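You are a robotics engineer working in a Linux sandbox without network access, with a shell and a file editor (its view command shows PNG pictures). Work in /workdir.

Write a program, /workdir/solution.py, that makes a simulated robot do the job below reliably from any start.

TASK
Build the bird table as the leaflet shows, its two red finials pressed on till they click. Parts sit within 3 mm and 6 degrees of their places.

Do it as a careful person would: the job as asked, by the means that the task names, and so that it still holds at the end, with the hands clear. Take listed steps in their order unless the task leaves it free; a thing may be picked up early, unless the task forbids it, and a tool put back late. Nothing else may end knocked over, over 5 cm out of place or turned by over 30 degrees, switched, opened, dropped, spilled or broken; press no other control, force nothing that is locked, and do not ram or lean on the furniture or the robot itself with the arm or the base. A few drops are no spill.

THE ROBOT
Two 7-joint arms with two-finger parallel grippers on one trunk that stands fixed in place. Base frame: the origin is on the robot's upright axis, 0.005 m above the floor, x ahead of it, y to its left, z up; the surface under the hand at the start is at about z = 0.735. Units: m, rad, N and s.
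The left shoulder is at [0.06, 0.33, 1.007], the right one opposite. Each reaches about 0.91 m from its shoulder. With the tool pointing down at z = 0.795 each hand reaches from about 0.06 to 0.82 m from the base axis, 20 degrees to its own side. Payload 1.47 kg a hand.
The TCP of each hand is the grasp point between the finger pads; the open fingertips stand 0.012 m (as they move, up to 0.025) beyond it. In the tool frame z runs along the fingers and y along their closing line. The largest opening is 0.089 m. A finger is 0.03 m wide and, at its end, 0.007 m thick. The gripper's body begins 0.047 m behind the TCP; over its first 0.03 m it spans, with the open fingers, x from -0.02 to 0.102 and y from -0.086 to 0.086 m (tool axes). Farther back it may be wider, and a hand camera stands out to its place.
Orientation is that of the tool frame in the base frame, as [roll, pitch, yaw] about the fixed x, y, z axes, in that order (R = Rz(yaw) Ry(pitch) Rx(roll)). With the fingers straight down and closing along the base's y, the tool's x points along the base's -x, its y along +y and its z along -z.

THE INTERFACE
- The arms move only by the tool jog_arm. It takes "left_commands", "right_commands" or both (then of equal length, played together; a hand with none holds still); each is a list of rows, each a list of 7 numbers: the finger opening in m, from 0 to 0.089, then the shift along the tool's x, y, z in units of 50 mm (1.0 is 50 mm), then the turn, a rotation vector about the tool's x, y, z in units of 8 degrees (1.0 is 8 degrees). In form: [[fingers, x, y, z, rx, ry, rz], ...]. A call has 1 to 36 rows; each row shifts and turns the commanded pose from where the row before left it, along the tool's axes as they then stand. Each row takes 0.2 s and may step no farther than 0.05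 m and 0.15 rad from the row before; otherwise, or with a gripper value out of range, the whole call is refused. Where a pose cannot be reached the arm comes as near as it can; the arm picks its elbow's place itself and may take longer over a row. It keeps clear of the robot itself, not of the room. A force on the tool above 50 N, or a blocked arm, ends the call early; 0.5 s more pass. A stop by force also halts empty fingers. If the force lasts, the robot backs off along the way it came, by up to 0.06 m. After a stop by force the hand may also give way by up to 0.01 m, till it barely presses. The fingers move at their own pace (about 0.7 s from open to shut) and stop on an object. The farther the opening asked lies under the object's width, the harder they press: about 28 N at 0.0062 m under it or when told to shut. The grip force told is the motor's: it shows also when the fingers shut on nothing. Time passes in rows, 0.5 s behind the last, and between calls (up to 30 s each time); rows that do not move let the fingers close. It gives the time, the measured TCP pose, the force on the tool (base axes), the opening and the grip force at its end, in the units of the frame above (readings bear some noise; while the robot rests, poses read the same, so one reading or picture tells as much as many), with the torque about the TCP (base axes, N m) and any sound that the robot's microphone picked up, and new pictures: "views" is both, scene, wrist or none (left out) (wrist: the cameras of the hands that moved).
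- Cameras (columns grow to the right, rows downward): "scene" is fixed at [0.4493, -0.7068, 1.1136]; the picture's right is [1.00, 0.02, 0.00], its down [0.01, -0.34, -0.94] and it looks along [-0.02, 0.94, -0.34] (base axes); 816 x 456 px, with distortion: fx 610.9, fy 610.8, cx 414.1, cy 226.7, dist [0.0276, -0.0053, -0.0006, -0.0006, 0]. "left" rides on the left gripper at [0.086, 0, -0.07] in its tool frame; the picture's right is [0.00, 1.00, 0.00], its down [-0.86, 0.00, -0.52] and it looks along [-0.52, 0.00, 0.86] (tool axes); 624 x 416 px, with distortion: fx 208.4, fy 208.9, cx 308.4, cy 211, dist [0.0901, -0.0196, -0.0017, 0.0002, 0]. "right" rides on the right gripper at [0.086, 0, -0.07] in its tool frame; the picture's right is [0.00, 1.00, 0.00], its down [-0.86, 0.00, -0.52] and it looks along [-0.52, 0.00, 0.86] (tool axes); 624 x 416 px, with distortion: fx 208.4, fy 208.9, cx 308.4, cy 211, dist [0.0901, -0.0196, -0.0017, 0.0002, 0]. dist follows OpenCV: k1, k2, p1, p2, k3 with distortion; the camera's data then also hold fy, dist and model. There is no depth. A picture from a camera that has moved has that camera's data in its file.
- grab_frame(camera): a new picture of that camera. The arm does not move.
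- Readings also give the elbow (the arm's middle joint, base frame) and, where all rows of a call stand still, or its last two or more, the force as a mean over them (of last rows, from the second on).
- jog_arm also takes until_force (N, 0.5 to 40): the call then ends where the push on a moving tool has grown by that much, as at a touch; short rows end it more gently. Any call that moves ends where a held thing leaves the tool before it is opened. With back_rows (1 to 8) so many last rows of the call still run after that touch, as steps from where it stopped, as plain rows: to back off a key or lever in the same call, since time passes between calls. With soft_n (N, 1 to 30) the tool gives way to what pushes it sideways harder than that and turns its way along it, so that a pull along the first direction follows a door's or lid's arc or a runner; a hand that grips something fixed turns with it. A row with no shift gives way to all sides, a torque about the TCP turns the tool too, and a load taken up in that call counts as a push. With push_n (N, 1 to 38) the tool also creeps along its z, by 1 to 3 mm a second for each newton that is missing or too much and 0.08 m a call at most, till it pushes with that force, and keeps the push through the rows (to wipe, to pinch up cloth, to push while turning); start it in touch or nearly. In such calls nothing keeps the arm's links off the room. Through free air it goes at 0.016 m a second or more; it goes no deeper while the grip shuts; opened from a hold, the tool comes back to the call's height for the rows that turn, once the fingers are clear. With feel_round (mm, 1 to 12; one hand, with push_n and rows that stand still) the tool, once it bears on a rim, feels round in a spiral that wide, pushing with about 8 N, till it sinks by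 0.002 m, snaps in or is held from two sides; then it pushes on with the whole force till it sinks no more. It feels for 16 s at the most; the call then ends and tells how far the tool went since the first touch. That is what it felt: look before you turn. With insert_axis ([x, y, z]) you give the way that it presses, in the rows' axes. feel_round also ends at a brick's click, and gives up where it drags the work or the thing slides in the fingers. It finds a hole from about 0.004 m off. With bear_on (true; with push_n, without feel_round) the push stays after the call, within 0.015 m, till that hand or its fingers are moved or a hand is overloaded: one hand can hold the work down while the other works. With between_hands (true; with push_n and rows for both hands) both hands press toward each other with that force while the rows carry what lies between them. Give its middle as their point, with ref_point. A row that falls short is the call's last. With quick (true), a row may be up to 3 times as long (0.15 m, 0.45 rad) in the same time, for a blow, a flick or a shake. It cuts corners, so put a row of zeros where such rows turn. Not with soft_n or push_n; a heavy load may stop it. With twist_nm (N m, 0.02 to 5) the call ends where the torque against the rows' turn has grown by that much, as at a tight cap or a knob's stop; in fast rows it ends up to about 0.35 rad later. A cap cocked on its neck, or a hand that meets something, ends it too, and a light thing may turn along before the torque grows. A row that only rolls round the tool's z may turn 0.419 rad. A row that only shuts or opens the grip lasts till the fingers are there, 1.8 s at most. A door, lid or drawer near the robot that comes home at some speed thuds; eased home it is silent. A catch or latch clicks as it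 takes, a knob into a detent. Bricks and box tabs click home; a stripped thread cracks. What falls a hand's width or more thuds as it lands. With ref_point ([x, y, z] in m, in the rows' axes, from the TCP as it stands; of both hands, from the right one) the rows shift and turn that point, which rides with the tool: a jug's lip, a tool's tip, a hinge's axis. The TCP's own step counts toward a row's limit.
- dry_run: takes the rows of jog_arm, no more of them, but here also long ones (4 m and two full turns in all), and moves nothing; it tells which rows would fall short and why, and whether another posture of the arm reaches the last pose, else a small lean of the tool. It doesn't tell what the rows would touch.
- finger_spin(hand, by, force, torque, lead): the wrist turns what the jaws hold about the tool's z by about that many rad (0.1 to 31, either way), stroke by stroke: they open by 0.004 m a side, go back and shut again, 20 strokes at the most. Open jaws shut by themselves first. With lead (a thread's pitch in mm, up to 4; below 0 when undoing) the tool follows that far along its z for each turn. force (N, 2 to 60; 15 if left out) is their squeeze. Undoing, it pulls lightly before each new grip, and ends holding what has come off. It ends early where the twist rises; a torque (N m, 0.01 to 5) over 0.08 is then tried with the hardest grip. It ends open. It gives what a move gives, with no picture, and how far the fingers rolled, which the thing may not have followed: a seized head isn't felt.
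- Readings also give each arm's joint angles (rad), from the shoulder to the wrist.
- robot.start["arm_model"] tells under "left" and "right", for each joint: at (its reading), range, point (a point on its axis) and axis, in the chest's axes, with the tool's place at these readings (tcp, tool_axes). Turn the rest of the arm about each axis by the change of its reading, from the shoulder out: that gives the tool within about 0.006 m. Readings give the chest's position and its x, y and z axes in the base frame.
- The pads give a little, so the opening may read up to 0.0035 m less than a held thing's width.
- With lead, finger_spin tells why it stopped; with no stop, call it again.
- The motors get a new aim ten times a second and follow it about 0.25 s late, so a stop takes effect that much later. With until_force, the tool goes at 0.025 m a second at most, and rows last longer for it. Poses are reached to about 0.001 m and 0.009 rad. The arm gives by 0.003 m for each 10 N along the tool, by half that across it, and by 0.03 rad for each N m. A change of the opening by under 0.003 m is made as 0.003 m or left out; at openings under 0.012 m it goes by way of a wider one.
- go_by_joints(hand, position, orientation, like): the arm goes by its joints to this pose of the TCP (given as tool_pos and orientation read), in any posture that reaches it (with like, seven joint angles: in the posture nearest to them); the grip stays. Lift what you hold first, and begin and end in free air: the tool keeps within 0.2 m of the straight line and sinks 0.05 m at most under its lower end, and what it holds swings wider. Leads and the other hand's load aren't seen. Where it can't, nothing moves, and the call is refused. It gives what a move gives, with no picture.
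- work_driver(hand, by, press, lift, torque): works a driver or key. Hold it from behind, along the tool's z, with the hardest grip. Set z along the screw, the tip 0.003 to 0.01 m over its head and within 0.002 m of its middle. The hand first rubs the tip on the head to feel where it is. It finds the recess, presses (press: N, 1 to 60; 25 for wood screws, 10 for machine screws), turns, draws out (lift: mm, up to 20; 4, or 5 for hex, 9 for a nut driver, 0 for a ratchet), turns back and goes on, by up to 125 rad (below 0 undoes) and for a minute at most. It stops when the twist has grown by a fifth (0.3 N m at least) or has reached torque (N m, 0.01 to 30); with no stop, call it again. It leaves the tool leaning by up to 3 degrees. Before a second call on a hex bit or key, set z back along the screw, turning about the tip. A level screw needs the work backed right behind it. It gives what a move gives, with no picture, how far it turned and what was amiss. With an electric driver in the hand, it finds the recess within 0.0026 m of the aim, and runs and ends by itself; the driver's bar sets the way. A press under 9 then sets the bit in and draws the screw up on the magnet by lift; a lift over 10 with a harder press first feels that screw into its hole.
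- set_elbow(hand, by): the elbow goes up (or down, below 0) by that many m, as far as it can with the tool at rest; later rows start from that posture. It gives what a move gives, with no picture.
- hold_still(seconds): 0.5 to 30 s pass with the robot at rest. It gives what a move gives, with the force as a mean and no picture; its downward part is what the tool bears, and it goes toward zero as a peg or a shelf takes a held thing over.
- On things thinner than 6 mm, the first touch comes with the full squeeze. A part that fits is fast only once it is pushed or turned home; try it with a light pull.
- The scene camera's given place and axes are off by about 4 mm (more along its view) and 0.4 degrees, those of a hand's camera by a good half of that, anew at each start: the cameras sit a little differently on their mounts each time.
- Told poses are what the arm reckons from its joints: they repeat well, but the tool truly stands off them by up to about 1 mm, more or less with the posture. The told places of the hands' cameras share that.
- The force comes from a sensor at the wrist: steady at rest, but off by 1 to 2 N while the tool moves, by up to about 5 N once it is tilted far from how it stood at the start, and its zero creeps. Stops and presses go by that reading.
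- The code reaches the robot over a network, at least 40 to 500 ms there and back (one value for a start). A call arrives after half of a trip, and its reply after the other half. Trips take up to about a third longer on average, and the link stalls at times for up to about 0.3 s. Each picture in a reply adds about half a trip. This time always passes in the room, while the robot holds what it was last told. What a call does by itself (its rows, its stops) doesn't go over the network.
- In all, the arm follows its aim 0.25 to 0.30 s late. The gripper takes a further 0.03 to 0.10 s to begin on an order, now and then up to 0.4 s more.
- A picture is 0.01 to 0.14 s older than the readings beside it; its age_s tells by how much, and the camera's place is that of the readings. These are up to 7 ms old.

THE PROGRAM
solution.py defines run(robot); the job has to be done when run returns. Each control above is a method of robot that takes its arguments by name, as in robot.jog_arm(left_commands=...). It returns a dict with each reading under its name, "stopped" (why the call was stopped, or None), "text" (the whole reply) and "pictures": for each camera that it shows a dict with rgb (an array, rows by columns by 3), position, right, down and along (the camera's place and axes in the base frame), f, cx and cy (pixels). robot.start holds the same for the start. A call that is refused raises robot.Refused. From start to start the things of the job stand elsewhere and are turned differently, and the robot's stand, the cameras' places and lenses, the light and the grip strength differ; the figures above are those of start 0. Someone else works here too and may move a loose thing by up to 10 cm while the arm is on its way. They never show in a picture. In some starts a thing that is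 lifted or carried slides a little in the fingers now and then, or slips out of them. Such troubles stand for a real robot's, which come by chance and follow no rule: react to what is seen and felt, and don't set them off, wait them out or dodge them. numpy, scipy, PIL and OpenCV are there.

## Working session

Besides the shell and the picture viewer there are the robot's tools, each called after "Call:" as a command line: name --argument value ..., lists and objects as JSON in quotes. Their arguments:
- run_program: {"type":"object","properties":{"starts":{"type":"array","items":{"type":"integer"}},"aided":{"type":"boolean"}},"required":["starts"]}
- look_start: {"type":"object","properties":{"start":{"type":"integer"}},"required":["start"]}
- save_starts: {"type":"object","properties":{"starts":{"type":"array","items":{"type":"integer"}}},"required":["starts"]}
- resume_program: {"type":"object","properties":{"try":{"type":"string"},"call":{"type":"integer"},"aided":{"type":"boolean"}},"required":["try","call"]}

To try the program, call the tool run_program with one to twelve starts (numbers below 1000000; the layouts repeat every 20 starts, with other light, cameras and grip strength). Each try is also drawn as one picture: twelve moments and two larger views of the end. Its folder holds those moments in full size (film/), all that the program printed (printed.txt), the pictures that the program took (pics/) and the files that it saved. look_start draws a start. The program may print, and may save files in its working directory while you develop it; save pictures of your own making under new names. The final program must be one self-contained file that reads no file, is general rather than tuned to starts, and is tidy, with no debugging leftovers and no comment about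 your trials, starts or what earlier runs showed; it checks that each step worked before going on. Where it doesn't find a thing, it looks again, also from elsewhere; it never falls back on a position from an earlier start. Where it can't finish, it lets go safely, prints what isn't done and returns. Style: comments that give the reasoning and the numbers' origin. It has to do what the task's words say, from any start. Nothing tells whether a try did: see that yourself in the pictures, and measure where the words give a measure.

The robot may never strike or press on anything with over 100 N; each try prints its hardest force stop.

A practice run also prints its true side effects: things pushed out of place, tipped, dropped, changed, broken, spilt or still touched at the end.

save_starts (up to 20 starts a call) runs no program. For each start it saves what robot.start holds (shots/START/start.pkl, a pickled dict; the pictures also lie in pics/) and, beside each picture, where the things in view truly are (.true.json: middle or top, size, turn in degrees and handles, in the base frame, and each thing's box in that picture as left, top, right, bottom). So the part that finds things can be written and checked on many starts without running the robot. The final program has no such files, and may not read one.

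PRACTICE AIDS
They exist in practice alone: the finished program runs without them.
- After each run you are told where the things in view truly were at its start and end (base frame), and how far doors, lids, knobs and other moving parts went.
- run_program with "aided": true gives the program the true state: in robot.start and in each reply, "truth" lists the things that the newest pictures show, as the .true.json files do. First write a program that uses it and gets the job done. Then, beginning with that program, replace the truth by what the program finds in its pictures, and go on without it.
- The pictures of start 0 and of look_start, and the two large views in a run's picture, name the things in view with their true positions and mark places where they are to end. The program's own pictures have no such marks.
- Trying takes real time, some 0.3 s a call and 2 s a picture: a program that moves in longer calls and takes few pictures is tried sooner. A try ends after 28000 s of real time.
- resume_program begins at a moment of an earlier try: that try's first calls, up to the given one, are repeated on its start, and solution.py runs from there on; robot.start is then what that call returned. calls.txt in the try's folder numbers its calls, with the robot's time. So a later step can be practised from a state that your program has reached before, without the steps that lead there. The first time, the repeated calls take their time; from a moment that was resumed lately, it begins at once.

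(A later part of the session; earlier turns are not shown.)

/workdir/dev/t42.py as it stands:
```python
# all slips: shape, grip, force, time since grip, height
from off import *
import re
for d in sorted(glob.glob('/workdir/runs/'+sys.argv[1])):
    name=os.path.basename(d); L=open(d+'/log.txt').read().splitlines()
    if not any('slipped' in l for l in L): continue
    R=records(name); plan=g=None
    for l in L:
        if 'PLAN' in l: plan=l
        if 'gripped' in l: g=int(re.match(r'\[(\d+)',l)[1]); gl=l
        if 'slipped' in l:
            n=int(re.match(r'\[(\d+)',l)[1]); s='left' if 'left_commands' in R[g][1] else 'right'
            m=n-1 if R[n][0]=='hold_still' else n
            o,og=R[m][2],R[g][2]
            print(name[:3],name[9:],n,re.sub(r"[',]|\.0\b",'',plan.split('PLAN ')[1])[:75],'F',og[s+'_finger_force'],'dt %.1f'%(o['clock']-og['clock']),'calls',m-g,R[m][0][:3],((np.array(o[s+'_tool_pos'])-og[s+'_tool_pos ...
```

```bash
cd /workdir/dev; cat src/70_plan.py
```

```text
# ----------------------------------------------------------------------------
# Choosing hands and grips
# ----------------------------------------------------------------------------

# Where a hold's point may lie on the 30 mm pad: so far off its middle, and from its tip.
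# The spots near the corners let a slanted hand take a low part.
PAD_SPOTS = [(0, 12), (0, 8), (0, 5.5), (0, 3.5)] + [
    (side * aside, deep) for side in (-1, 1)
    for aside, deep in [(7, 8), (9.5, 5.5), (7, 3.5), (9.5, 4), (11.5, 3.5)]]
MOST_LEAN = 62 * DEG  # beyond it the wrist would be on the table
HOVER = 0.055         # the fingers wait so far back, which clears even a post's tenon
RELAY_COST, HANDOVER_COST = 2.0, 5.0  # on a scale where a hand that leans 30 degrees costs 1

# One carry: the tool is at start @ grip when it takes the part, at goal @ grip when it lets go.
# One of no width drags the part along under the shut fingertips.
Carry = collections.namedtuple("Carry", "cost arm part grip width opening start goal")
# One carry, or two that meet in the air; a final route ends in the bird table.
Route = collections.namedtuple("Route", "cost carries final")


def cheapest(options):
    return min(filter(None, options), key=lambda option: option.cost, default=None)


def way_out(T):
    """The direction in which a part leaves its seat: its own z, unless it lies on its side."""
    return T[:3, 2] * np.sign(T[2, 2]) if abs(T[2, 2]) > 0.8 else Z


def lean_cost(tools):
    lean = np.arccos(np.clip(-tools[..., 2, 2], -1, 1))
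    return np.where(lean < MOST_LEAN, (lean / (30 * DEG)) ** 2, np.inf)


def approach(tool, opening):
    """The open gripper at a tool pose and on its way there."""
    shape = gripper_shape(round(opening / MM))
    return [Body(shape, tool @ shift(-Z * back)) for back in (0, 0.02, 0.04)]


def berth_cost(bench, tool):
    """The housing's shape is only roughly known, so it gives the bird table a wide berth."""
    housings = [Body(HOUSING, shift(Z * rise) @ tool @ shift(-Z * back))
                for rise in (0, 0.04) for back in (0, HOVER)]
    room = min(housing.gap_to(body, 22 * MM) for housing in housings for body in bench.built)
    return np.interp(room / MM, (2, 8, 22), (12, 3.5, 0)) if room > 2 * MM else np.inf


@functools.lru_cache(maxsize=None)
def grips_of(shape):
    """Tool poses in the part's frame for each hold, slant and pad spot; their widths and costs."""
    grips = []
    for (point, axis, width, cost), slant in itertools.product(HOLDS[shape], range(0, 360, 15)):
        frame = shift(np.multiply(point, MM)) @ turn_onto(Y, axis) @ turn(Y * slant * DEG)
        grips += [(frame @ shift((aside * MM, 0, deep * MM - fingertip(width * MM))),
                   width * MM, cost + 5 / deep + abs(aside) / 50) for aside, deep in PAD_SPOTS]
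    return [np.array(column) for column in zip(*grips)]


def prised(T):
    """The poses that an upturned panel tends to when a slanted hand pinches one of its edges.

    It is wider than the jaws, but its battens leave room for one fingertip underneath.
    That passes the edge by 2 mm, and lifts it by 6 mm on closing.
    """
    return [T @ turn_about((way * half + 8 * Z) * MM, np.cross(Z, way) * 42 * DEG) @ shift(-6 * MM * Z)
            for way, half in ((X, 108), (-X, 108), (Y, 46), (-Y, 46))]


class Stance:
    """What each grip would cost one arm, for a part at one pose or any that looks the same."""

    def __init__(self, bench, arm, part, T):
        if part.shape.is_round:  # its holds close along y, so that is made level
            T = T @ turn(Z * np.arctan2(T[2, 1], T[2, 0]))
        self.bench, self.arm, self.part = bench, arm, part
        self.obstacles = [body for body in bench.bodies if body is not part] + [Body(part.shape, T)]
        self.grips, self.widths, self.own_costs = grips_of(part.shape)
        self.poses = np.array([T @ twin for twin in part.shape.twins]
                              + (prised(T) if part.shape is PANEL and T[2, 2] < -0.8 else []))
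        self.openings = {}
        tools = self.poses @ self.grips[:, None]
        self.costs = lean_cost(tools)
        underside = self.obstacles[-1].bottom
        for width in set(self.widths):  # no bit of the hand may be as low as that
            these = (self.widths == width)[:, None] & (self.costs < np.inf)
            heights = tools[these, 2, :3] @ gripper_shape(round(width / MM)).corners.T
            room = heights.min(1) + tools[these, 2, 3] - underside
            self.costs[these] += np.where(room > 1.2 * MM, 0, np.inf)
        # The pad spots lie so close together that the first one tells the reach for all.
        asked = self.costs.reshape(-1, len(PAD_SPOTS), len(self.poses)).min(1) < np.inf
        strain = np.zeros(asked.shape)
        if asked.any():
            first = tools[::len(PAD_SPOTS)][asked]
            strain[asked] = arm.kinematics.strain(shift(Z * 0.015) @ first)
            for beyond in (first @ shift(-Z * HOVER), shift(way_out(T) * 0.045) @ first):
                strain[asked] += np.where(arm.kinematics.postures(beyond)[1], 0, np.inf)
        self.costs += np.repeat(strain, len(PAD_SPOTS), 0) + arm.blame(tools)

    def confirm(self, grip):
        """Add the cost of crowding to a grip's best pose. It is slow, so it is done on demand."""
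        key = grip, self.costs[grip].argmin()
        if key in self.openings:
            return True
        tool, cost = self.poses[key[1]] @ self.grips[grip], np.inf
        prising = key[1] >= len(self.part.shape.twins)
        for slack, extra in [(16 * MM, 3)] if prising else [(10 * MM, 0), (4 * MM, 1.5)]:
            self.openings[key] = self.widths[grip] + slack
            rooms = (self.bench.clearance(body, 4 * MM, self.obstacles)
                     for body in approach(tool, self.openings[key]))
            room = next(rooms)
            if room > 1.2 * MM and min(rooms) > 1.2 * MM:
                cost = extra + (4 - room / MM) / 4 + berth_cost(self.bench, tool)
                break
        self.costs[key] += cost
        return False


def best_carry(start, goal, whim=0):
    """The cheapest grip that suits two stances, or None. whim is added to the grips' costs."""
    while True:
        costs = start.costs.min(1) + goal.costs.min(1) + start.own_costs
        grip = (costs + whim).argmin()
        if costs[grip] == np.inf:
            return None
        if start.confirm(grip) and goal.confirm(grip):
            first, last = start.costs[grip].argmin(), goal.costs[grip].argmin()
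            opening = min(start.openings[grip, first], goal.openings[grip, last])
            return Carry(costs[grip], start.arm, start.part, start.grips[grip], start.widths[grip],
                         opening, start.poses[first], goal.poses[last])


def meeting_pose(bench, give, take, twin):
    """(cost, pose) of a part in the air at which both hands have their grips, or None."""
    grips = give.grip, twin @ take.grip
    giving, taking = approach(grips[0], give.opening), approach(grips[1], take.opening)
    pairs = [(giving[0], body) for body in taking] + [(taking[0], body) for body in giving]
    if any(one.gap_to(other, 5 * MM) < 5 * MM for one, other in pairs):
        return None
    # The line between the wrists runs across the robot, so each arm keeps to its own side.
    across = unit((grips[1] - grips[0])[:3, 2]) * give.arm.outward
    facing = turn_onto(across, Y) @ shift(-give.part.shape.centre)
    poses = np.array([shift((0.48, y, bench.table + height)) @ turn(Z * yaw * DEG)
                      @ turn(Y * pitch * DEG) @ facing
                      for y in (-0.12, 0.12) for height in (0.15, 0.22, 0.3)
                      for yaw in (-30, 0, 30) for pitch in range(0, 360, 30)])
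    poses = poses[np.maximum(*((poses @ grip)[:, 2, 2] for grip in grips)) < 0.1]
    costs = 5 * (poses[:, 2, 3] - bench.table)  # the lower, the less harm in a fall
    for carry, grip in zip((give, take), grips):
        costs += carry.arm.kinematics.strain(poses @ grip) + 1 + (poses @ grip)[:, 2, 2]
    bodies = giving + taking + [Body(give.part.shape, pose())]
    return next(((costs[i], poses[i]) for i in np.argsort(costs) if costs[i] < np.inf and all(
        bench.clearance(Body(body.shape, poses[i] @ body.T), 0.03) >= 0.03 for body in bodies)), None)


def best_handover(start, goal):
    """Two carries that pass a part from hand to hand, which can turn it any way up; or None."""
    # There are millions of pairs of grips, so a sample is drawn that favours the cheap ones.
    dice, twins = np.random.default_rng(len(goal.arm.failures)), start.part.shape.twins
    samples, routes = [], []
    for _ in range(150):
        give, take = (best_carry(stance, stance, -dice.gumbel(size=len(stance.grips)))
                      for stance in (start, goal))
        if not (give and take):
            return None
        samples.append((give.cost / 2 + take.cost, give, take, twins[dice.integers(len(twins))]))
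    for cost, give, take, twin in sorted(samples, key=lambda sample: sample[0]):
        meeting = len(routes) < 4 and meeting_pose(start.bench, give, take, twin)
        if meeting:
            carries = [give._replace(goal=meeting[1]), take._replace(start=meeting[1] @ twin)]
            routes.append(Route(cost + meeting[0] / 3, carries, False))
    return cheapest(routes)


def free_spots(bench, part, rest, near):
    """Poses in which a part could be put down: near some points, but away from the bird table."""
    shape = part.shape
    others = [body for body in bench.bodies if body is not part]
    # The table's own edges are not known, but it does extend between the things on it.
    walls = ConvexHull(np.vstack([body.corners[:, :2] for body in bench.fixtures])).equations
    grid = np.mgrid[0.36:0.75:0.03, -0.3:0.6:0.03].reshape(2, -1).T
    costs = np.max([norm(grid - point[:2]) for point in near], 0)
    berth = FLOOR.radius + 0.6 * bench.height
    costs += 2 * np.maximum(berth - norm(grid - bench.built[0].centre[:2]), 0)
    lying = rest @ shift(-shape.centre)
    lying[2, 3] -= moved(lying, shape.skin)[:, 2].min()
    yaws = np.arange(0, max(shape.yaw_period(rest[2, :3]) - 0.1, 0.1), 30 * DEG)
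    for spot, yaw in itertools.product(grid[np.argsort(costs)], yaws):
        body = Body(shape, shift(np.r_[spot, bench.table]) @ turn(Z * yaw) @ lying)
        feet = np.c_[body.corners[:, :2], np.full(len(shape.corners), bench.table + 5 * MM)]
        if any(tray.distance(feet).max() < -4 * MM for tray in bench.fixtures[:2]):
            body.T[2, 3] += TRAY_HEIGHT
        # Raised a little, it must be as far from all else as from what it would stand on.
        if (feet[:, :2] @ walls[:, :2].T + walls[:, 2]).max() < -0.02 and all(
                bench.clearance(Body(shape, shift(Z * rise) @ body.T), rise, others) > rise - 2 * MM
                for rise in (4 * MM, 20 * MM)):
            yield body.T


def stopovers(bench, part):
    """Yields both arms' stances at free spots: with the part upright, then lying as it does."""
    shape = part.shape
    rests = [rest for rest in shape.rests[:1 if shape is PANEL else None]
             if shape not in WITH_TENON or abs(rest[2, 2]) < 0.9]
    ups = part.T[2, :3] @ np.array(shape.twins)[:, :3, :3]
    shoulders = [arm.kinematics.shoulder for arm in bench.rig.arms]
    for i in sorted({0, np.argmax([max(ups @ rest[2, :3]) for rest in rests])}):
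        for T in itertools.islice(free_spots(bench, part, rests[i], shoulders), 24):
            yield [Stance(bench, arm, part, T) for arm in bench.rig.arms]


def best_route(bench, parts, goal):
    """The first leg of the best way to bring one of the parts to a goal, or None.

    If no hand can both take a part and set it in with ease, the part is put down where, and
    turned how, a second carry becomes easy. Where one hand cannot do that, two do.
    """
    arms = bench.rig.arms
    starts = {part: [Stance(bench, arm, part, part.T) for arm in arms] for part in parts}
    goals = {part: [Stance(bench, arm, part, goal) for arm in arms] for part in parts}
    direct = cheapest(cheapest(map(best_carry, starts[part], goals[part])) for part in parts)
    routes = [direct and Route(direct.cost, [direct], True)]
    if direct and direct.cost < 2 * RELAY_COST:
        return routes[0]
    easiest = cheapest(best_carry(start, start) for part in parts for start in starts[part])
    if not easiest:
        return None
    starts, goals = starts[easiest.part], goals[easiest.part]
    onwards = [[], []]  # for each arm: (cost from there on, stance) of spots that it can serve
    for stops in stopovers(bench, easiest.part):
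        second = cheapest(map(best_carry, stops, goals))
        for start, stop, onward in zip(starts, stops, onwards) if second else []:
            first = best_carry(start, stop)
            if first:  # a put-down needs little accuracy, so an awkward one counts less
                routes.append(Route(first.cost / 3 + second.cost + RELAY_COST, [first], False))
            elif not onward and best_carry(stop, stop):
                onward.append((second.cost + RELAY_COST, stop))
        if len(routes) > 16:
            break
    for start, last, onward in zip(starts[::-1], goals, onwards):
        for further, end in [(0, last)] + onward:
            if not any(route and route.cost < further + HANDOVER_COST + 1 for route in routes):
                route = best_handover(start, end)
                routes.append(route and Route(route.cost + further + HANDOVER_COST, route.carries,
                                              end is last))
    return cheapest(routes)


def make_room(bench, parts):
    """A route that takes the first of the parts that can be moved to a free spot, or None."""
    for part in parts:
        starts = [Stance(bench, arm, part, part.T) for arm in bench.rig.arms]
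        for stops in stopovers(bench, part) if cheapest(map(best_carry, starts, starts)) else []:
            carry = cheapest(map(best_carry, starts, stops))
            if carry and part.shape.apart(carry.start, carry.goal) > 0.03:
                return Route(carry.cost, [carry], False)
    return None


def fingertips_on(point):
    """Tool poses, upright or leaning, in which the shut fingers bear on a point."""
    leans = [pose()] + [turn(turn(Z * side * DEG)[:3, 0] * lean * DEG)
                        for lean in (15, 30, 42) for side in range(0, 360, 45)]
    tools = np.array([shift(point) @ lean @ pointing_down((0, 0, 0), yaw * DEG)
                      for lean in leans for yaw in range(0, 360, 30)])
    lowest = np.clip(-20 * tools[:, 2, :3], -1, 1) * (0.015, 0.007, fingertip(0))  # of the pads
    return tools @ np.array([shift(-corner) for corner in lowest])


def laid_flat(bench, shape, T):
    """The pose that a part takes up at T once it no longer leans on anything."""
    ups = [rest[2, :3] @ twin[:3, :3] for rest in shape.rests for twin in shape.twins]
    up = T[:3, :3] @ max(ups, key=lambda up: T[2, :3] @ up)
    centre = moved(T, shape.centre)
    T = shift(centre) @ turn_onto(up, Z) @ shift(-centre) @ T
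    foot = np.r_[centre[:2], bench.table + 5 * MM][None]
    level = bench.table + TRAY_HEIGHT * any(tray.distance(foot) < 0 for tray in bench.fixtures[:2])
    return shift(Z * (level - moved(T, shape.skin)[:, 2].min())) @ T


def best_drag(bench, part, way):
    """The carry that drags a part by so much, or None."""
    others = [body for body in bench.bodies if body is not part]
    plumb = part.centre + np.arange(0.06, -0.01, -MM)[:, None] * Z
    tools = fingertips_on(plumb[np.argmax(part.distance(plumb) < MM)])
    options = [(cost, arm, tool) for arm in bench.rig.arms for tool, cost in zip(
        tools, lean_cost(tools) + arm.blame(tools) + arm.kinematics.strain(tools)
        + arm.kinematics.strain(shift(way) @ tools)) if cost < np.inf]
    for cost, arm, tool in sorted(options, key=lambda option: option[0]):
        if all(bench.clearance(Body(gripper_shape(0), T), 2 * MM, others) >= 2 * MM
               and berth_cost(bench, T) < 4 for T in stations(tool, shift(way) @ tool, 6)):
            return Carry(cost, arm, part, inverse(part.T) @ tool, 0, 0, part.T, shift(way) @ part.T)
    return None


def drag_out(bench, part, climb):
    """A route that drags a hemmed-in, leaning or far part to where a hand can take it, or None.

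    On its way it may have to climb so high.
    """
    shape, others = part.shape, [body for body in bench.bodies if body is not part]
    axis = part.T[:3, :3] @ shape.axis
    headings = [turn(Z * (np.arctan2(axis[1], axis[0]) + angle * DEG))[:3, 0]
                for angle in range(0, 360, 15)]
    routes, raised = [], shift(Z * (climb + 3 * MM))
    for length in np.arange(0.02, 0.17, 0.02):
        headings = [heading for heading in headings if len(routes) < 8 and bench.clearance(
            Body(shape, raised @ shift(heading * length) @ part.T), MM, others) > -2 * MM]
        for heading in headings:
            T = laid_flat(bench, shape, shift(heading * length) @ part.T)
            if bench.clearance(Body(shape, raised @ T), MM, others) < MM:
                continue
            stances = [Stance(bench, arm, part, shift(Z * climb) @ T) for arm in bench.rig.arms]
            onward = cheapest(map(best_carry, stances, stances))
            carry = onward and best_drag(bench, part, heading * (length + 0.01))  # the part lags
            if carry:
                routes.append(Route(carry.cost + onward.cost + 10 * length, [carry], False))
    return cheapest(routes)


def plan(bench, place):
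    """The next route towards filling a place."""
    def near(bodies, margin):
        return [other for other in bench.loose if other not in bodies
                and any(body.gap_to(other, margin) < margin for body in bodies)]

    goal = bench.goal(place)
    room = [Body(place.shape, goal @ shift(Z * rise)) for rise in (0, place.depth)]
    in_the_way = near(room, 4 * MM)
    parts = [body for body in in_the_way or bench.loose if body.shape is place.shape]
    neighbours, roomier = near(parts + room, 15 * MM), copy.copy(bench)
    roomier.loose = [body for body in bench.loose if body not in neighbours]
    route = ((len(in_the_way) < 2 and best_route(bench, parts, goal))
             or make_room(bench, in_the_way)
             or (neighbours and best_route(roomier, parts, goal) and make_room(bench, neighbours))
             or make_room(bench, parts)
             or cheapest(drag_out(bench, part, 0) for part in in_the_way or parts)
             or make_room(bench, neighbours)
             or cheapest(drag_out(bench, part, RAIL_HEIGHT) for part in in_the_way or parts))
    if not route:
        raise Setback(f"no way was found to bring the {place.shape.name} to its place")
    return route
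```

```bash
cd /workdir/dev; wc src/80_build.py; head -c 29000 src/80_build.py
```

```text
  436  2438 20443 src/80_build.py
# ----------------------------------------------------------------------------
# Handling the parts
# ----------------------------------------------------------------------------

GENTLE = 3.0       # N; just above the force sensor's error in motion
SEATED = 1.5 * MM  # the height at which a seated part is felt scatters by about 1 mm
GOLDEN_ANGLE = 137.5 * DEG


def reach_round(bench, arm, part, tool):
    """Bring the open fingers round a part.

    Where their tips come close to what it lies on, they feel for that, which corrects the part's
    height: the pictures may be 3 mm off in it, and a low part is squeezed out of a shallow grip.
    """
    others = [body for body in bench.bodies if body is not part]
    room = next((way for way in np.arange(1, 17) * MM / 4 if bench.clearance(
        arm.load_at(shift(-Z * way) @ tool)[0], MM, others) < 0), None)
    arm.line(tool @ shift(-Z * (HOVER - 0.01)))
    if (arm.feel(tool, 4 * MM, GENTLE)
            or room and arm.feel(shift(-Z * (room + 4 * MM)) @ tool, 1 * MM, GENTLE)):
        error = arm.T[2, 3] - tool[2, 3] + (room or np.inf)
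        log("  touched", step_between(arm.T, tool) / spread(1, 1), "room", room and room / MM, "error", round(error / MM, 1))  # dev
        if error > 4 * MM:
            raise Setback(f"the fingers met something by the {part.shape.name}")
        part.T = shift(Z * error) @ part.T
        tool = shift(Z * error) @ tool
    if room:
        arm.line(tool)


def take(bench, carry):
    """Grip a part and lift it, from the table or out of the other hand."""
    arm, part, giver = carry.arm, carry.part, bench.rig.other(carry.arm)
    grip, views = inverse(part.T) @ carry.start @ carry.grip, []
    if giver.held:
        bench.travel(giver, giver.carry.goal @ inverse(giver.held.T))
        look_at_load(bench, giver, [])
        part.T = giver.T @ giver.held.T @ inverse(giver.carry.goal) @ carry.start
        grip = carry.grip

    def sight():
        views.append(bench.rig.view(arm.side))
        if giver.held:
            fit(views, [Freedom([part], spread(1.5, 0.7))], [], 6)
            log("  in the air", support(views, [part], []), step_between(carry.start, part.T) / spread(1, 1))  # dev
        else:
            bench.confirm(views, part)
        return part.T @ grip

    arm.set_jaws(carry.opening)
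    hover = part.T @ grip @ shift(-Z * HOVER)
    bench.travel(arm, hover)
    tool = sight()
    try:
        reach_round(bench, arm, part, tool)
        tool = sight()
        if step_between(arm.T, tool)[2] > 1.2 * MM:  # from close up it proves to lie deeper
            log("  deeper", step_between(arm.T, tool) / spread(1, 1))  # dev
            arm.feel(tool, 1 * MM, GENTLE)
        prise = part.bottom - Body(part.shape, tool @ inverse(carry.grip)).bottom
        if prise > 0.02:  # the lower finger is wedged as far under an upturned panel as it goes
            arm.feel(shift(tool[:3, 2] * (7, 7, 2) * MM) @ arm.aim, 1 * MM, GENTLE)
        arm.set_jaws(carry.width - 8 * MM)
        log("  gripped", round((arm.opening - carry.width) / MM, 1), step_between(arm.T, tool) / spread(1, 1), arm.force)  # dev
        # Closing has centred the part between the pads and squared it up with them.
        in_hand = nudged(pose(), step_between(arm.T, tool) * (1, 0, 1, 0, 1, 0)) @ inverse(carry.grip)
        if prise > 0.02:  # the panel has room for that only as its edge is raised
            arm.line(shift(Z * prise) @ arm.aim, 5 * MM)
            log("  prised", round(prise / MM), round(arm.opening / MM, 1), arm.force)  # dev
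        if not arm.grips(carry.width):
            raise Setback(f"the fingers missed the {part.shape.name}")
    except Setback:
        arm.set_jaws(carry.opening)
        arm.line(hover)
        raise
    arm.held, arm.carry = Body(part.shape, in_hand, arm), carry
    if giver.held:
        let_go(giver)
    else:
        bench.loose.remove(part)
        arm.line(shift(way_out(part.T) * 0.03) @ arm.aim, 10 * MM)
    check_load(bench, arm, [])


def look_at_load(bench, arm, views, proof=0.2):
    """Add a picture to views, and find from them all how the part sits in the fingers.

    Little of it shows, so a slide is believed only if it fits better by proof,
    and by more if it is neither up, down nor a turn between the pads.
    """
    views.append(bench.rig.view(arm.side))
    plain = [view.without(bench.bodies, [arm.held]) for view in views]
    down = unit(-arm.T[2, :3] * (1, 0, 1))
    pads = shift(Z * (fingertip(arm.carry.width) - 8 * MM)) @ turn_onto(Z, down)
    note(held=(arm.held.shape.name, arm.held.T, arm.carry.width, len(views), len(bench.built)))  # dev

    def fitted(step, doubt, reach):
        body = Body(arm.held.shape, nudged(pads, step) @ inverse(pads) @ arm.held.T, arm)
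        fit(plain, [Freedom([body], doubt, pads)], [], reach)
        sideways = step_between(pads, body.T @ inverse(arm.held.T) @ pads)[0]
        return support(plain, [body], [])[0] - 0.02 * abs(sideways) / MM, body.T

    steady = fitted(np.zeros(6), spread((0.2, 0.3, 0.02), 0.3), 3)
    slides = [(-3, 0), (3, 0), (0, -5), (0, 5)]
    if steady[0] < CONVINCING:
        slides += [(drop, 0) for drop in range(6, 34, 3)]
        slides += [(drop, side * angle) for drop in (0, 4) for side in (-1, 1) for angle in (9, 16, 24)]
    slid = max((fitted(spread(Z * drop, Y * angle), spread((1, 0.3, 3), (0.3, 5, 0.3)), 6)
                for drop, angle in slides), key=lambda option: option[0])
    rel = lambda T: step_between(pads, T @ inverse(arm.held.T) @ pads) / spread(1, 1)  # dev
    log("  in hand", round(steady[0], 2), rel(steady[1]), "loose", round(slid[0], 2), rel(slid[1]), "SLID" * bool(slid[0] > steady[0] + proof))  # dev
    arm.held.T = slid[1] if slid[0] > steady[0] + proof else steady[1]


def check_load(bench, arm, views, proof=0.2):
    """Look at the held part; if it has slid far, it has to be put down and taken anew."""
    look_at_load(bench, arm, views, proof)
    if np.any(np.abs(step_between(arm.carry.grip, inverse(arm.held.T))) > spread(8, 12)):
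        raise Mishap(f"the {arm.held.shape.name} has slid in the fingers")


def let_go(arm):
    arm.held = None
    arm.set_jaws(arm.carry.opening)
    arm.line(arm.aim @ shift(-Z * HOVER), 12 * MM)


def put_down(bench, arm, T):
    bench.travel(arm, shift(Z * 0.025) @ T @ inverse(arm.held.T))
    look_at_load(bench, arm, [])
    tool = T @ inverse(arm.held.T)
    if not arm.feel(shift(Z * 7 * MM) @ tool, 4 * MM, GENTLE):
        arm.feel(shift(-Z * 0.015) @ tool, 1 * MM, GENTLE)
    log("  put down", (arm.T - tool)[:3, 3] / MM)  # dev
    bench.loose.append(Body(arm.held.shape, T))
    let_go(arm)


def drag(bench, carry):
    """Draw a part along under the shut fingertips, whose rubber holds it better than the table."""
    arm, part, tool = carry.arm, carry.part, carry.start @ carry.grip
    arm.set_jaws(0)
    bench.travel(arm, shift(Z * 0.025) @ tool)
    touched = arm.feel(shift(-Z * 7 * MM) @ tool, 1.5 * MM, GENTLE)
    log("  drag", touched, (arm.T - tool)[:3, 3] / MM, (carry.goal - carry.start)[:3, 3] / MM)  # dev
    if touched and arm.T[2, 3] < tool[2, 3] + 0.012:
        arm.line(shift(-Z * 2.5 * MM) @ arm.aim)  # that presses with about 4 N
        arm.feel(carry.goal @ inverse(carry.start) @ arm.aim, 4 * MM, 3 * GENTLE)
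        log("  dragged", (arm.T - tool)[:3, 3] / MM, arm.force)  # dev
    arm.line(shift(Z * 0.02) @ arm.aim)
    arm.failures.append((tool, Setback.blame))  # should it not have moved
    bench.loose.remove(part)
    bench.hunt(part.shape, moved(carry.goal, part.shape.centre), 0)


def free_hand(bench, arm):
    """Put down what the hand still holds, on the nearest free spot that suits its grip."""
    if arm.held and not arm.grips(arm.carry.width):
        arm.held = None
    if not arm.held:
        return
    shape, grip = arm.held.shape, inverse(arm.held.T)
    rest = min(shape.rests, key=lambda rest: lean_cost(rest @ np.array(shape.twins) @ grip).min())
    for T in itertools.islice(free_spots(bench, arm.held, rest, [arm.T[:3, 3]]), 60):
        poses = T @ np.array(shape.twins)
        costs = lean_cost(poses @ grip) + arm.kinematics.strain(shift(Z * 0.03) @ poses @ grip)
        T = poses[costs.argmin()]
        if costs.min() < np.inf and all(bench.clearance(body, MM) >= MM
                                        for body in approach(T @ grip, arm.carry.opening)):
            break
    else:
        T = shift(Z * max(bench.table - Body(shape, arm.carry.start).bottom, 0)) @ arm.carry.start
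    put_down(bench, arm, T)


class Insertion:
    """Setting the held part into its place.

    The fits are as close as the arm's own scatter, about 0.4 mm, so a part may land on a rim.
    It is then wiggled, and failing that lifted a little and tapped down at spots round about.
    A tenon is only tapped: urged over its rim, it pivots in the fingers and wedges in its hole.
    """

    ROUNDS, TAPS = 4, 10

    def __init__(self, bench, arm, place):
        self.bench, self.arm, self.place = bench, arm, place
        self.goal = bench.goal(place)
        self.twin = inverse(self.goal) @ arm.carry.goal
        self.has_tenon = place.shape in WITH_TENON

    def tool_at(self, height, aside=pose()):
        return self.goal @ shift(Z * height) @ aside @ self.twin @ inverse(self.arm.held.T)

    @property
    def height(self):
        """How far the part stands over its seat."""
        return (inverse(self.goal) @ self.arm.T @ self.arm.held.T @ inverse(self.twin))[2, 3]

    def shifted(self, vector):
        """The tool's aim, shifted along the axes of the place."""
        return shift(self.goal[:3, :3] @ vector) @ self.arm.aim

    def line_up(self, proof):
        """Look at the part and its place together, on the way down to just over it."""
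        bench, arm, hover, views = self.bench, self.arm, self.place.depth + 0.025, []
        bench.travel(arm, self.tool_at(hover))
        check_load(bench, arm, views)
        if not bench.follow_floor(views):
            bench.find_floor()
            self.goal, views = bench.goal(self.place), []
            bench.travel(arm, self.tool_at(hover))
        self.goal = bench.goal(self.place)
        if arm.feel(self.tool_at(self.place.depth + 7 * MM), 5 * MM, GENTLE):
            arm.line(self.tool_at(hover))
            raise Mishap(f"the {self.place.shape.name} met something over its place")
        check_load(bench, arm, views, proof)
        bench.follow_floor(views[-1:])
        self.goal = bench.locate(self.place, views)

    def lower(self):
        """Go down till the part bears on something, and tell whether that is its seat."""
        for force in (GENTLE, 2 * GENTLE):
            if not self.arm.feel(self.shifted(-Z * (self.height + 0.01)), 1 * MM, force):
                raise Setback(f"the {self.place.shape.name} finds nothing to sit on")
            log("  down", force, (inverse(self.goal) @ self.arm.T @ self.arm.held.T @ inverse(self.twin))[:3, 3] / MM, self.arm.force)  # dev
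            if self.has_tenon:
                return self.height < self.place.depth / 2
            if self.height < SEATED + CATCH * (self.place.shape is FINIAL):
                return True
        return False

    def wiggle(self):
        """Rub round in a spiral and back, aiming 2.5 mm too low, which presses with 4 N."""
        rows = np.arange(MOST_ROWS)
        radii = np.interp(rows, (0, 28, rows[-1]), (0, 1.4 * MM, 0))
        sunk = np.interp(rows, (-1, 3), (0, 2.5 * MM))
        path = np.c_[radii * np.cos(0.8 * rows), radii * np.sin(0.8 * rows), -sunk]
        log("  wiggle")  # dev
        self.arm.follow([self.shifted(vector) for vector in path])

    def spot(self, tap, pitch):
        """Taps lie on a sunflower spiral, narrow along the closing line where the camera is sure."""
        across = unit((inverse(self.goal) @ self.arm.T)[:3, 1] * (1, 1, 0))
        angle = tap * GOLDEN_ANGLE
        way = np.cos(angle) * np.cross(across, Z) + 0.6 * np.sin(angle) * across
        return shift(pitch * np.sqrt(tap) * way) @ turn(Z * 0.25 * DEG * np.sin(1.7 * tap))

    def tap_round(self, pitch):
        # Nothing but the seat stops a part this low, though it may have slid in the fingers.
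        engaged = min(self.place.depth / 2, 4.5 * MM)
        for tap in range(self.TAPS):
            over = self.height + 2.5 * MM if tap else self.place.depth + 4 * MM
            self.arm.follow([self.shifted(Z * (over - self.height)),
                             self.tool_at(over, self.spot(tap, pitch))])
            seated = self.lower()
            if not (seated or self.has_tenon) and (tap % 4 == 1 or self.height < engaged):
                self.wiggle()
                seated = self.lower() or self.height < engaged
            if seated:
                log("  TAPS", self.place.shape.name, tap + 1, round(self.height / MM, 1))  # dev
                return True
        return False

    def run(self):
        for round_ in range(self.ROUNDS):
            self.line_up(0.08 if round_ else 0.16)
            seated = False
            try:
                seated = self.tap_round((0.5 + 0.2 * round_) * MM * (-1) ** round_)
            finally:
                if not seated:
                    rise = self.place.depth + 0.025 - self.height
                    self.arm.line(self.shifted(Z * rise), 4 * MM)
            if seated:
                return
        raise Setback(f"the {self.place.shape.name} does not go in")


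def press_home(bench, T):
    """Press on the ball of the finial at T with shut fingertips, ever harder, till it clicks."""
    rig, (centre, radius) = bench.rig, FINIAL.knobs[0]
    tools = np.array([pointing_down(moved(T, centre), yaw * DEG, pitch * DEG)
                      @ shift(-Z * (radius + fingertip(0)))
                      for pitch in range(-30, 31, 10) for yaw in range(0, 360, 20)])
    free = [bench.clearance(Body(gripper_shape(0), shift(Z * 0.02) @ tool), 0.012) >= 0.012
            for tool in tools]
    costs = np.array([np.where(free, 6 * lean_cost(tools), np.inf) + arm.blame(tools)
                      + arm.kinematics.strain(shift(Z * 0.015) @ tools) for arm in rig.arms])
    hand, best = np.unravel_index(costs.argmin(), costs.shape)
    arm, tool = rig.arms[hand], tools[best]
    if costs[hand, best] == np.inf:
        raise Setback("no hand can press on the finial")
    arm.set_jaws(0)
    bench.travel(arm, shift(Z * 0.025) @ tool)
    arm.line(shift(Z * 7 * MM) @ tool)
    for force in (GENTLE, 10, 16, 22, 28, 34, 40):  # push fits take up to 35 N
        bears = arm.feel(shift(-Z * 0.028) @ tool, 1.5 * MM, force)
        log("  press", force, round((arm.T[2, 3] - tool[2, 3]) / MM, 1), arm.force, rig.clicked)  # dev
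        if rig.clicked or not bears:
            break
    arm.line(shift(Z * 0.035) @ tool)
    if not rig.clicked:
        arm.failures.append((tool, Setback.blame))
        raise Setback("the finial does not click")


# ----------------------------------------------------------------------------
# The job
# ----------------------------------------------------------------------------

class Builder:
    TURNS = 30  # for one place; a carry takes one, and a setback a second for looking again

    def __init__(self, robot):
        self.rig = Rig(robot)
        self.bench = Bench(self.rig)
        self.order = PLACES
        self.carry = None  # the one last begun

    def vacant(self):
        built = self.bench.built
        return [place for place in self.order if not (built and self.bench.occupant(place, built))]

    def survey(self):
        """Find everything, from other sides if need be. What still lacks is hunted for later."""
        bench = self.bench
        for skew in (0, 20, -20, 40):
            try:
                bench.survey(skew * DEG)
            except Setback as setback:
                print(f"Looking again: {setback}.")
                log("SETBACK", setback)  # dev
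                continue
            if len(bench.loose) >= len(PLACES) - abs(skew) / 10:
                # Within a step the far places come first, so the hand need not reach over parts.
                self.order = [place for step in STEPS
                              for place in sorted(step, key=lambda place: -bench.goal(place)[0, 3])]
                return
        raise Setback("the kit was not found")

    def advance(self, place):
        """Do the next thing towards filling a place."""
        bench, self.carry = self.bench, None
        part = bench.occupant(place, bench.loose)
        if not part:
            route = plan(bench, place)
            log("PLAN", place.shape.name, route.final, round(route.cost, 1), *[(c.arm.side, [int(np.degrees(np.arccos(np.clip(-(T @ c.grip)[2, 2], -1, 1)))) for T in (c.start, c.goal)], (c.grip[:3, 3] / MM).round().tolist()) for c in route.carries])  # dev
            for self.carry in route.carries:
                if not self.carry.width:
                    drag(bench, self.carry)
                    return
                take(bench, self.carry)
            arm = self.carry.arm
            if not route.final:
                put_down(bench, arm, self.carry.goal)
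                return
            self.rig.clicked = False
            Insertion(bench, arm, place).run()
            let_go(arm)
            if place.shape is FINIAL and self.rig.clicked:
                bench.loose.append(Body(FINIAL, bench.goal(place)))
            else:
                bench.inspect(arm, place)
            return
        if place.shape is FINIAL and not self.rig.clicked:
            press_home(bench, bench.goal(place))
        self.rig.clicked = False
        bench.loose.remove(part)
        bench.built.append(Body(place.shape, bench.goal(place)))
        for arm in self.rig.arms:
            arm.failures.clear()
        dump(bench, f"bench{len(bench.built) - 1}")  # dev

    def regroup(self, place, blame, skew):
        """After a setback: free the hands, and see how things stand where it happened."""
        bench = self.bench
        parts = [body for body in bench.loose if body.shape is place.shape]
        spot = (bench.built[:1] + parts)[-1].centre
        if self.carry:
            carry, self.carry = self.carry, None
            failed = carry.goal if carry.arm.held else carry.start
            carry.arm.failures.append((failed @ carry.grip, blame))
            holder = next((arm for arm in self.rig.arms if arm.held), carry.arm)
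            spot = moved(holder.T, Z * HOVER)
        for arm in self.rig.arms:
            free_hand(bench, arm)
        bench.review(spot, skew, 1)
        bench.hunt(place.shape, spot, skew + 40 * DEG)
        dump(bench, f"regroup{_REC.n}")  # dev

    def build(self):
        if not self.bench.built:  # dev
            self.survey()
        dump(self.bench, "bench")  # dev
        turns, trouble = collections.Counter(), None
        while self.vacant():
            place = self.vacant()[0]
            turns[id(place)] += 1
            if turns[id(place)] > self.TURNS:
                dump(self.bench, "stuck")  # dev
                raise Setback(f"the {place.shape.name} could not be brought into its place")
            try:
                if trouble:
                    self.regroup(place, trouble.blame, 25 * DEG * np.sin(turns[id(place)] - 2))
                else:
                    self.advance(place)
                trouble = None
            except Setback as setback:
                print(f"Looking again: {setback}.")
                log("SETBACK", setback)  # dev
                trouble = setback
        self.bench.check_over()

    def stand_back(self):
        """Put down whatever is still held, and take the hands away."""
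        for arm in sorted(self.rig.arms, key=lambda arm: not arm.held):
            try:
                free_hand(self.bench, arm)
                self.bench.park(arm)
            except Setback as setback:
                print(f"The {arm.side} hand stays where it is: {setback}.")


def run(robot):
    builder = Builder(robot)
    try:
        builder.build()
        print("The bird table is built, and both finials have clicked.")
    except Setback as setback:
        left = collections.Counter(place.shape.name for place in builder.vacant())
        print(f"Stopped, as {setback}. Not done:",
              ", ".join(f"{count} x {name}" for name, count in left.items()))
    finally:
        builder.stand_back()
```

```bash
cd /workdir/dev; tail -c +29001 src/80_build.py
```

```text
(no output)
```

```bash
cd /workdir/dev; cat t9.py; cat ed.py; ls ../runs | tail -30; awk 'length>100{print FILENAME": "FNR": "$0}' /workdir/tmp/final.py; python t42.py "../runs/035*" 2>&1 | tail -40
```

```text
# offline plan test: t9.py run[:dump]...
import os; os.environ['OPENBLAS_NUM_THREADS']='1'
from off import *
def show(r): return ' '.join(f"{c.arm.side[0]}{[int(np.degrees(np.arccos(np.clip(-(T@c.grip)[2,2],-1,1)))) for T in(c.start,c.goal)]}" for c in r.carries)+f" {r.cost:.1f}"+('' if r.final else ' RELAY')
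def planall(b,quiet=True,limit=99):
    for step in STEPS:
        for pl in sorted(step,key=lambda p:-b.goal(p)[0,3]):
            if b.occupant(pl,b.built): continue
            limit-=1
            if limit<0: return
            for i in range(4):
                t=time.time()
                try: r=plan(b,pl)
                except Setback as e: print('FAIL',e); break
                c=r.carries[-1]
                if not quiet or r.cost>2.5 or not r.final or i: print(c.part.shape.name,show(r),f'{time.time()-t:.0f}s',end=' | ',flush=True)
                c.part.T=c.goal
                if r.final: b.loose.remove(c.part); b.built.append(c.part); break
if __name__=='__main__':
  for d in sys.argv[1:]:
    b=loadbench(*d.split(':')); print('==',d,len(b.loose)); planall(b); print()
  print(rss())
def sub(p,a,b):
    s=open('/workdir/dev/src/'+p).read(); assert s.count(a)==1,(p,a,s.count(a)); open('/workdir/dev/src/'+p,'w').write(s.replace(a,b))
def between(p,a,b,new):
    s=open('/workdir/dev/src/'+p).read(); i=s.index(a); j=s.index(b,i+1) if b else len(s); open('/workdir/dev/src/'+p,'w').write(s[:i]+new+s[j:])
031_start120
031_start121
031_start122
031_start123
032_start124
032_start125
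032_start126
032_start127
032_start128
032_start129
032_start130
032_start131
032_start136
032_start137
032_start138
032_start157
033_start126
034_start126
035_start132
035_start133
035_start134
035_start135
035_start139
035_start140
035_start141
035_start142
035_start143
035_start144
035_start145
035_start146
/workdir/tmp/final.py: 234:         ends = at + np.array([(-1, -1, 0), (1, -1, 0), (1, 1, 0), (-1, 1, 0)]) * (length, width, 0) / 2
/workdir/tmp/final.py: 293:         weights = np.cumsum(np.where(np.abs(rows[:, 3:6] @ self.axis) < 0.9, 2, 1))  # ends tell more
/workdir/tmp/final.py: 475:     return Shape("leaflet", "grey").prism([(-210, 0), (210, 0), (210, 305), (-210, 305)], 3, leaning)
/workdir/tmp/final.py: 945:         yaws = np.linspace(0, sweep, int(sweep / min(2 * self.pitch / shape.radius, 0.2)) + 1, False)
/workdir/tmp/final.py: 1398:         tops = np.unique(np.round([body.corners[:, 2].max() for body in self.loose + self.built], 2))
/workdir/tmp/final.py: 1405:         return [body for body in self.bodies if body.shape is not shape or body.belief >= CONVINCING]
/workdir/tmp/final.py: 1444:             righted = max((fitted(body.T @ turn_about(4 * MM * Z, axis * np.pi)) for axis in (X, Y)),
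/workdir/tmp/final.py: 1711:     return [T @ turn_about((way * half + 8 * Z) * MM, np.cross(Z, way) * 42 * DEG) @ shift(-6 * MM * Z)
/workdir/tmp/final.py: 1798:         bench.clearance(Body(body.shape, poses[i] @ body.T), 0.03) >= 0.03 for body in bodies)), None)
/workdir/tmp/final.py: 2052:         in_hand = nudged(pose(), step_between(arm.T, tool) * (1, 0, 1, 0, 1, 0)) @ inverse(carry.grip)
/workdir/tmp/final.py: 2091:         slides += [(drop, side * angle) for drop in (0, 4) for side in (-1, 1) for angle in (9, 16, 24)]
/workdir/tmp/final.py: 2220:         """Taps lie on a sunflower spiral, narrow along the closing line where the camera is sure."""
035 132 484 roof panel True 2.4 (left [0 27] [-0 0 37]) F 24.0 dt 3.6 calls 3 jog [-0.  0. 87.] 
035 133 229 post True 0.4 (left [0 0] [-0 0 93]) F 16.9 dt 5.0 calls 4 go_ [ 39. -53.  56.] 
035 133 752 roof panel True 2.4 (left [0 28] [-0 0 37]) F 23.7 dt 1.6 calls 1 jog [ 0.  0. 30.] 
035 134 474 roof panel True 5.2 (left [45 17] [-0 7 39]) F 23.1 dt 8.6 calls 4 go_ [ 34. -56. 348.] 
035 134 582 finial True 10.3 (right [3 45] [-22 0 0]) (left [45 14] [4 0 46]) F 21.2 dt 7.7 calls 4 go_ [ 21. 148. 239.] 
035 135 45 short slat True 0.5 (left [1 0] [-0 0 37]) F 27.4 dt 1.6 calls 1 jog [ 0. -0. 30.] 
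035 135 370 wall plate True 0.9 (left [1 0] [-0 0 30]) F 21.2 dt 4.5 calls 4 go_ [ -1.   0. 150.] 
035 135 391 wall plate True 1.5 (left [0 0] [-0 0 30]) F 21.4 dt 4.0 calls 3 jog [ -0.  -0. 150.] 
035 135 414 wall plate True 7.9 (right [0 44] [0 20 8]) (left [45 0] [45 0 28]) F 20.7 dt 1.4 calls 1 jog [ 1.  0. 31.] 
035 135 438 wall plate True 8.3 (right [2 44] [0 23 8]) (left [45 0] [45 0 28]) F 21.1 dt 1.5 calls 1 jog [ 0.  0. 30.] 
035 135 485 gable True 0.4 (left [0 0] [-0 0 35]) F 20.4 dt 4.1 calls 3 jog [ -1.  -0. 117.] 
035 135 589 roof panel True 2.4 (left [0 28] [-0 0 37]) F 21.5 dt 4.1 calls 3 jog [  0.  -0. 110.] 
035 135 708 finial True 1.4 (left [0 0] [-0 0 29]) F 23.0 dt 7.4 calls 4 go_ [ 81. 336. 204.] 
035 140 463 roof panel True 2.4 (left [0 28] [-0 0 37]) F 18.4 dt 4.2 calls 3 jog [ -1.   0. 150.] 
035 141 450 roof panel True 2.4 (left [0 28] [-0 0 37]) F 21.8 dt 6.2 calls 3 jog [ -0.   0. 240.] 
035 143 487 ridge cap True 0.9 (left [0 0] [-0 0 27]) F 27.5 dt 5.5 calls 4 go_ [ -48. -155.  166.] 
```

```bash
cd /workdir/dev; cat t42.py; for r in 018 019 031 032; do python t42.py "../runs/$r*" 2>&1 | cut -c1-150; done
```

```text
# all slips: shape, grip, force, time since grip, height
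from off import *
import re
for d in sorted(glob.glob('/workdir/runs/'+sys.argv[1])):
    name=os.path.basename(d); L=open(d+'/log.txt').read().splitlines()
    if not any('slipped' in l for l in L): continue
    R=records(name); plan=g=None
    for l in L:
        if 'PLAN' in l: plan=l
        if 'gripped' in l: g=int(re.match(r'\[(\d+)',l)[1]); gl=l
        if 'slipped' in l:
            n=int(re.match(r'\[(\d+)',l)[1]); s='left' if 'left_commands' in R[g][1] else 'right'
            m=n-1 if R[n][0]=='hold_still' else n
            o,og=R[m][2],R[g][2]
            print(name[:3],name[9:],n,re.sub(r"[',]|\.0\b",'',plan.split('PLAN ')[1])[:75],'F',og[s+'_finger_force'],'dt %.1f'%(o['clock']-og['clock']),'calls',m-g,R[m][0][:3],((np.array(o[s+'_tool_pos'])-og[s+'_tool_pos'])/MM).round(),'' if o['stopped'] else 'nostop')
018 77 393 gable True 0.4 (right [0 0] [-0 0 35]) F 20.6 dt 31.5 calls 14 jog [-128.  -47.   25.] 
018 78 66 short slat True 0.5 (left [0 0] [-0 0 37]) F 25.2 dt 3.2 calls 2 jog [ 1. -1. 80.] 
018 80 458 ridge cap True 0.9 (left [0 0] [-0 0 27]) F 27.6 dt 1.3 calls 1 jog [ 0.  0. 31.] 
018 80 476 ridge cap True 1.5 (left [3 0] [-0 0 27]) F 27.5 dt 1.5 calls 1 jog [-2. -1. 29.] 
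018 84 498 ridge cap True 1.1 (left [0 0] [-0 0 27]) F 21.5 dt 4.0 calls 2 jog [ -0.   0. 129.] 
018 84 518 ridge cap True 1.9 (left [0 0] [-0 0 27]) F 22.1 dt 1.9 calls 1 jog [ 1.  0. 30.] 
018 84 922 finial True 2.3 (right [14 14] [-5 0 32]) F 23.9 dt 175.0 calls 74 jog [ 30. -99.  33.] 
019 88 496 roof panel True 2.4 (left [0 28] [-0 0 37]) F 18.5 dt 3.1 calls 3 jog [-0.  1. 91.] 
019 90 119 long slat True 0.5 (left [0 0] [-0 0 37]) F 26.2 dt 5.5 calls 4 go_ [200. 328. 110.] 
019 91 506 ridge cap True 1.4 (left [0 0] [-0 0 27]) F 19.9 dt 5.1 calls 3 jog [ -1.   0. 234.] 
019 92 47 short slat True 0.5 (left [0 0] [-0 0 37]) F 27.8 dt 6.1 calls 4 go_ [154. 370. 111.] 
019 92 613 gable True 0.4 (left [0 0] [-0 0 35]) F 24.0 dt 4.0 calls 3 jog [  0.  -0. 191.] 
019 92 868 finial False 6.5 (left [48 45] [-22 0 32]) F 16.7 dt 1.6 calls 1 jog [ 0.  0. 30.] 
019 92 914 finial True 1.4 (left [0 0] [-0 0 29]) F 20.4 dt 1.6 calls 1 jog [ 0. -0. 30.] 
019 94 553 ridge cap True 1.3 (left [0 0] [-0 0 27]) F 27.2 dt 3.4 calls 3 jog [ 0.  0. 38.] 
019 96 643 finial True 9.4 (right [4 46] [-20 0 -2]) (left [46 0] [-0 0 45]) F 16.0 dt 9.8 calls 7 jog [  0.   0. 120.] nostop
019 98 119 long slat True 0.5 (left [0 0] [-0 0 37]) F 28.0 dt 3.8 calls 3 jog [ -0.   0. 110.] 
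019 98 325 wall plate True 1 (left [0 0] [-0 0 30]) F 19.4 dt 4.1 calls 3 jog [ -1.   0. 144.] 
031 112 352 wall plate True 1 (left [1 0] [-0 0 30]) F 20.3 dt 2.7 calls 3 jog [ 0. -0. 35.] 
031 112 540 ridge cap True 0.9 (left [0 0] [-0 0 27]) F 27.1 dt 1.5 calls 1 jog [ 0.  0. 30.] 
031 116 332 wall plate True 0.9 (left [0 0] [-0 0 30]) F 19.1 dt 1.7 calls 1 jog [-0. -0. 30.] 
031 120 313 wall plate True 0.9 (left [0 0] [-0 0 30]) F 20.6 dt 3.6 calls 3 jog [ -0.  -0. 149.] 
031 121 462 roof panel True 2.4 (left [0 28] [-0 0 37]) F 22.1 dt 1.7 calls 1 jog [ 0.  0. 30.] 
031 123 182 seed dish True 0.8 (right [0 0] [-0 0 34]) F 16.5 dt 1.4 calls 1 jog [ 0. -0. 30.] 
032 126 478 roof panel True 2.4 (left [0 27] [-0 0 37]) F 19.7 dt 5.9 calls 4 go_ [ 149. -274.  163.] 
032 128 459 ridge beam True 1.1 (right [15 15] [5 0 39]) F 19.9 dt 4.2 calls 3 jog [ -1.  -0. 150.] 
032 131 530 finial False 11.7 (right [2 3] [21 0 17]) F 17.6 dt 3.9 calls 3 jog [ -1.   0. 168.] 
032 131 573 finial False 6.7 (right [49 45] [-24 0 31]) F 17.2 dt 3.5 calls 3 jog [ -0.   0. 146.] 
032 136 125 long slat True 0.5 (left [0 0] [-0 0 37]) F 28.3 dt 5.1 calls 4 go_ [45. 48. 79.] 
032 136 331 wall plate True 0.9 (left [0 0] [-0 0 30]) F 20.0 dt 5.8 calls 4 go_ [  7.  38. 155.] 
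032 136 358 wall plate True 1.2 (left [0 0] [7 0 28]) F 20.6 dt 4.8 calls 3 jog [ -1.   0. 133.] 
032 136 734 finial True 9.5 (right [5 46] [-20 0 -2]) (left [46 0] [-0 0 45]) F 18.3 dt 10.3 calls 7 jog [ -1.  -0. 120.] nostop
032 136 771 finial True 10.2 (right [3 42] [-22 0 -4]) (left [42 14] [-4 0 46]) F 15.9 dt 9.0 calls 6 jog [ -1.   1. 120.] nostop
032 137 690 finial True 12.6 (right [37 90] [-17 0 -11]) (left [90 15] [-6 0 44]) F 16.0 dt 7.8 calls 5 jog [ 0. -0. 79.] nostop
032 137 747 finial True 10.3 (right [3 38] [22 0 -4]) (left [38 14] [-1 0 46]) F 15.9 dt 52.3 calls 25 jog [217. 159.  98.] nostop
032 157 437 ridge beam True 1.4 (right [15 14] [-5 0 39]) F 20.6 dt 7.4 calls 6 go_ [-40.  39. 234.] 
```

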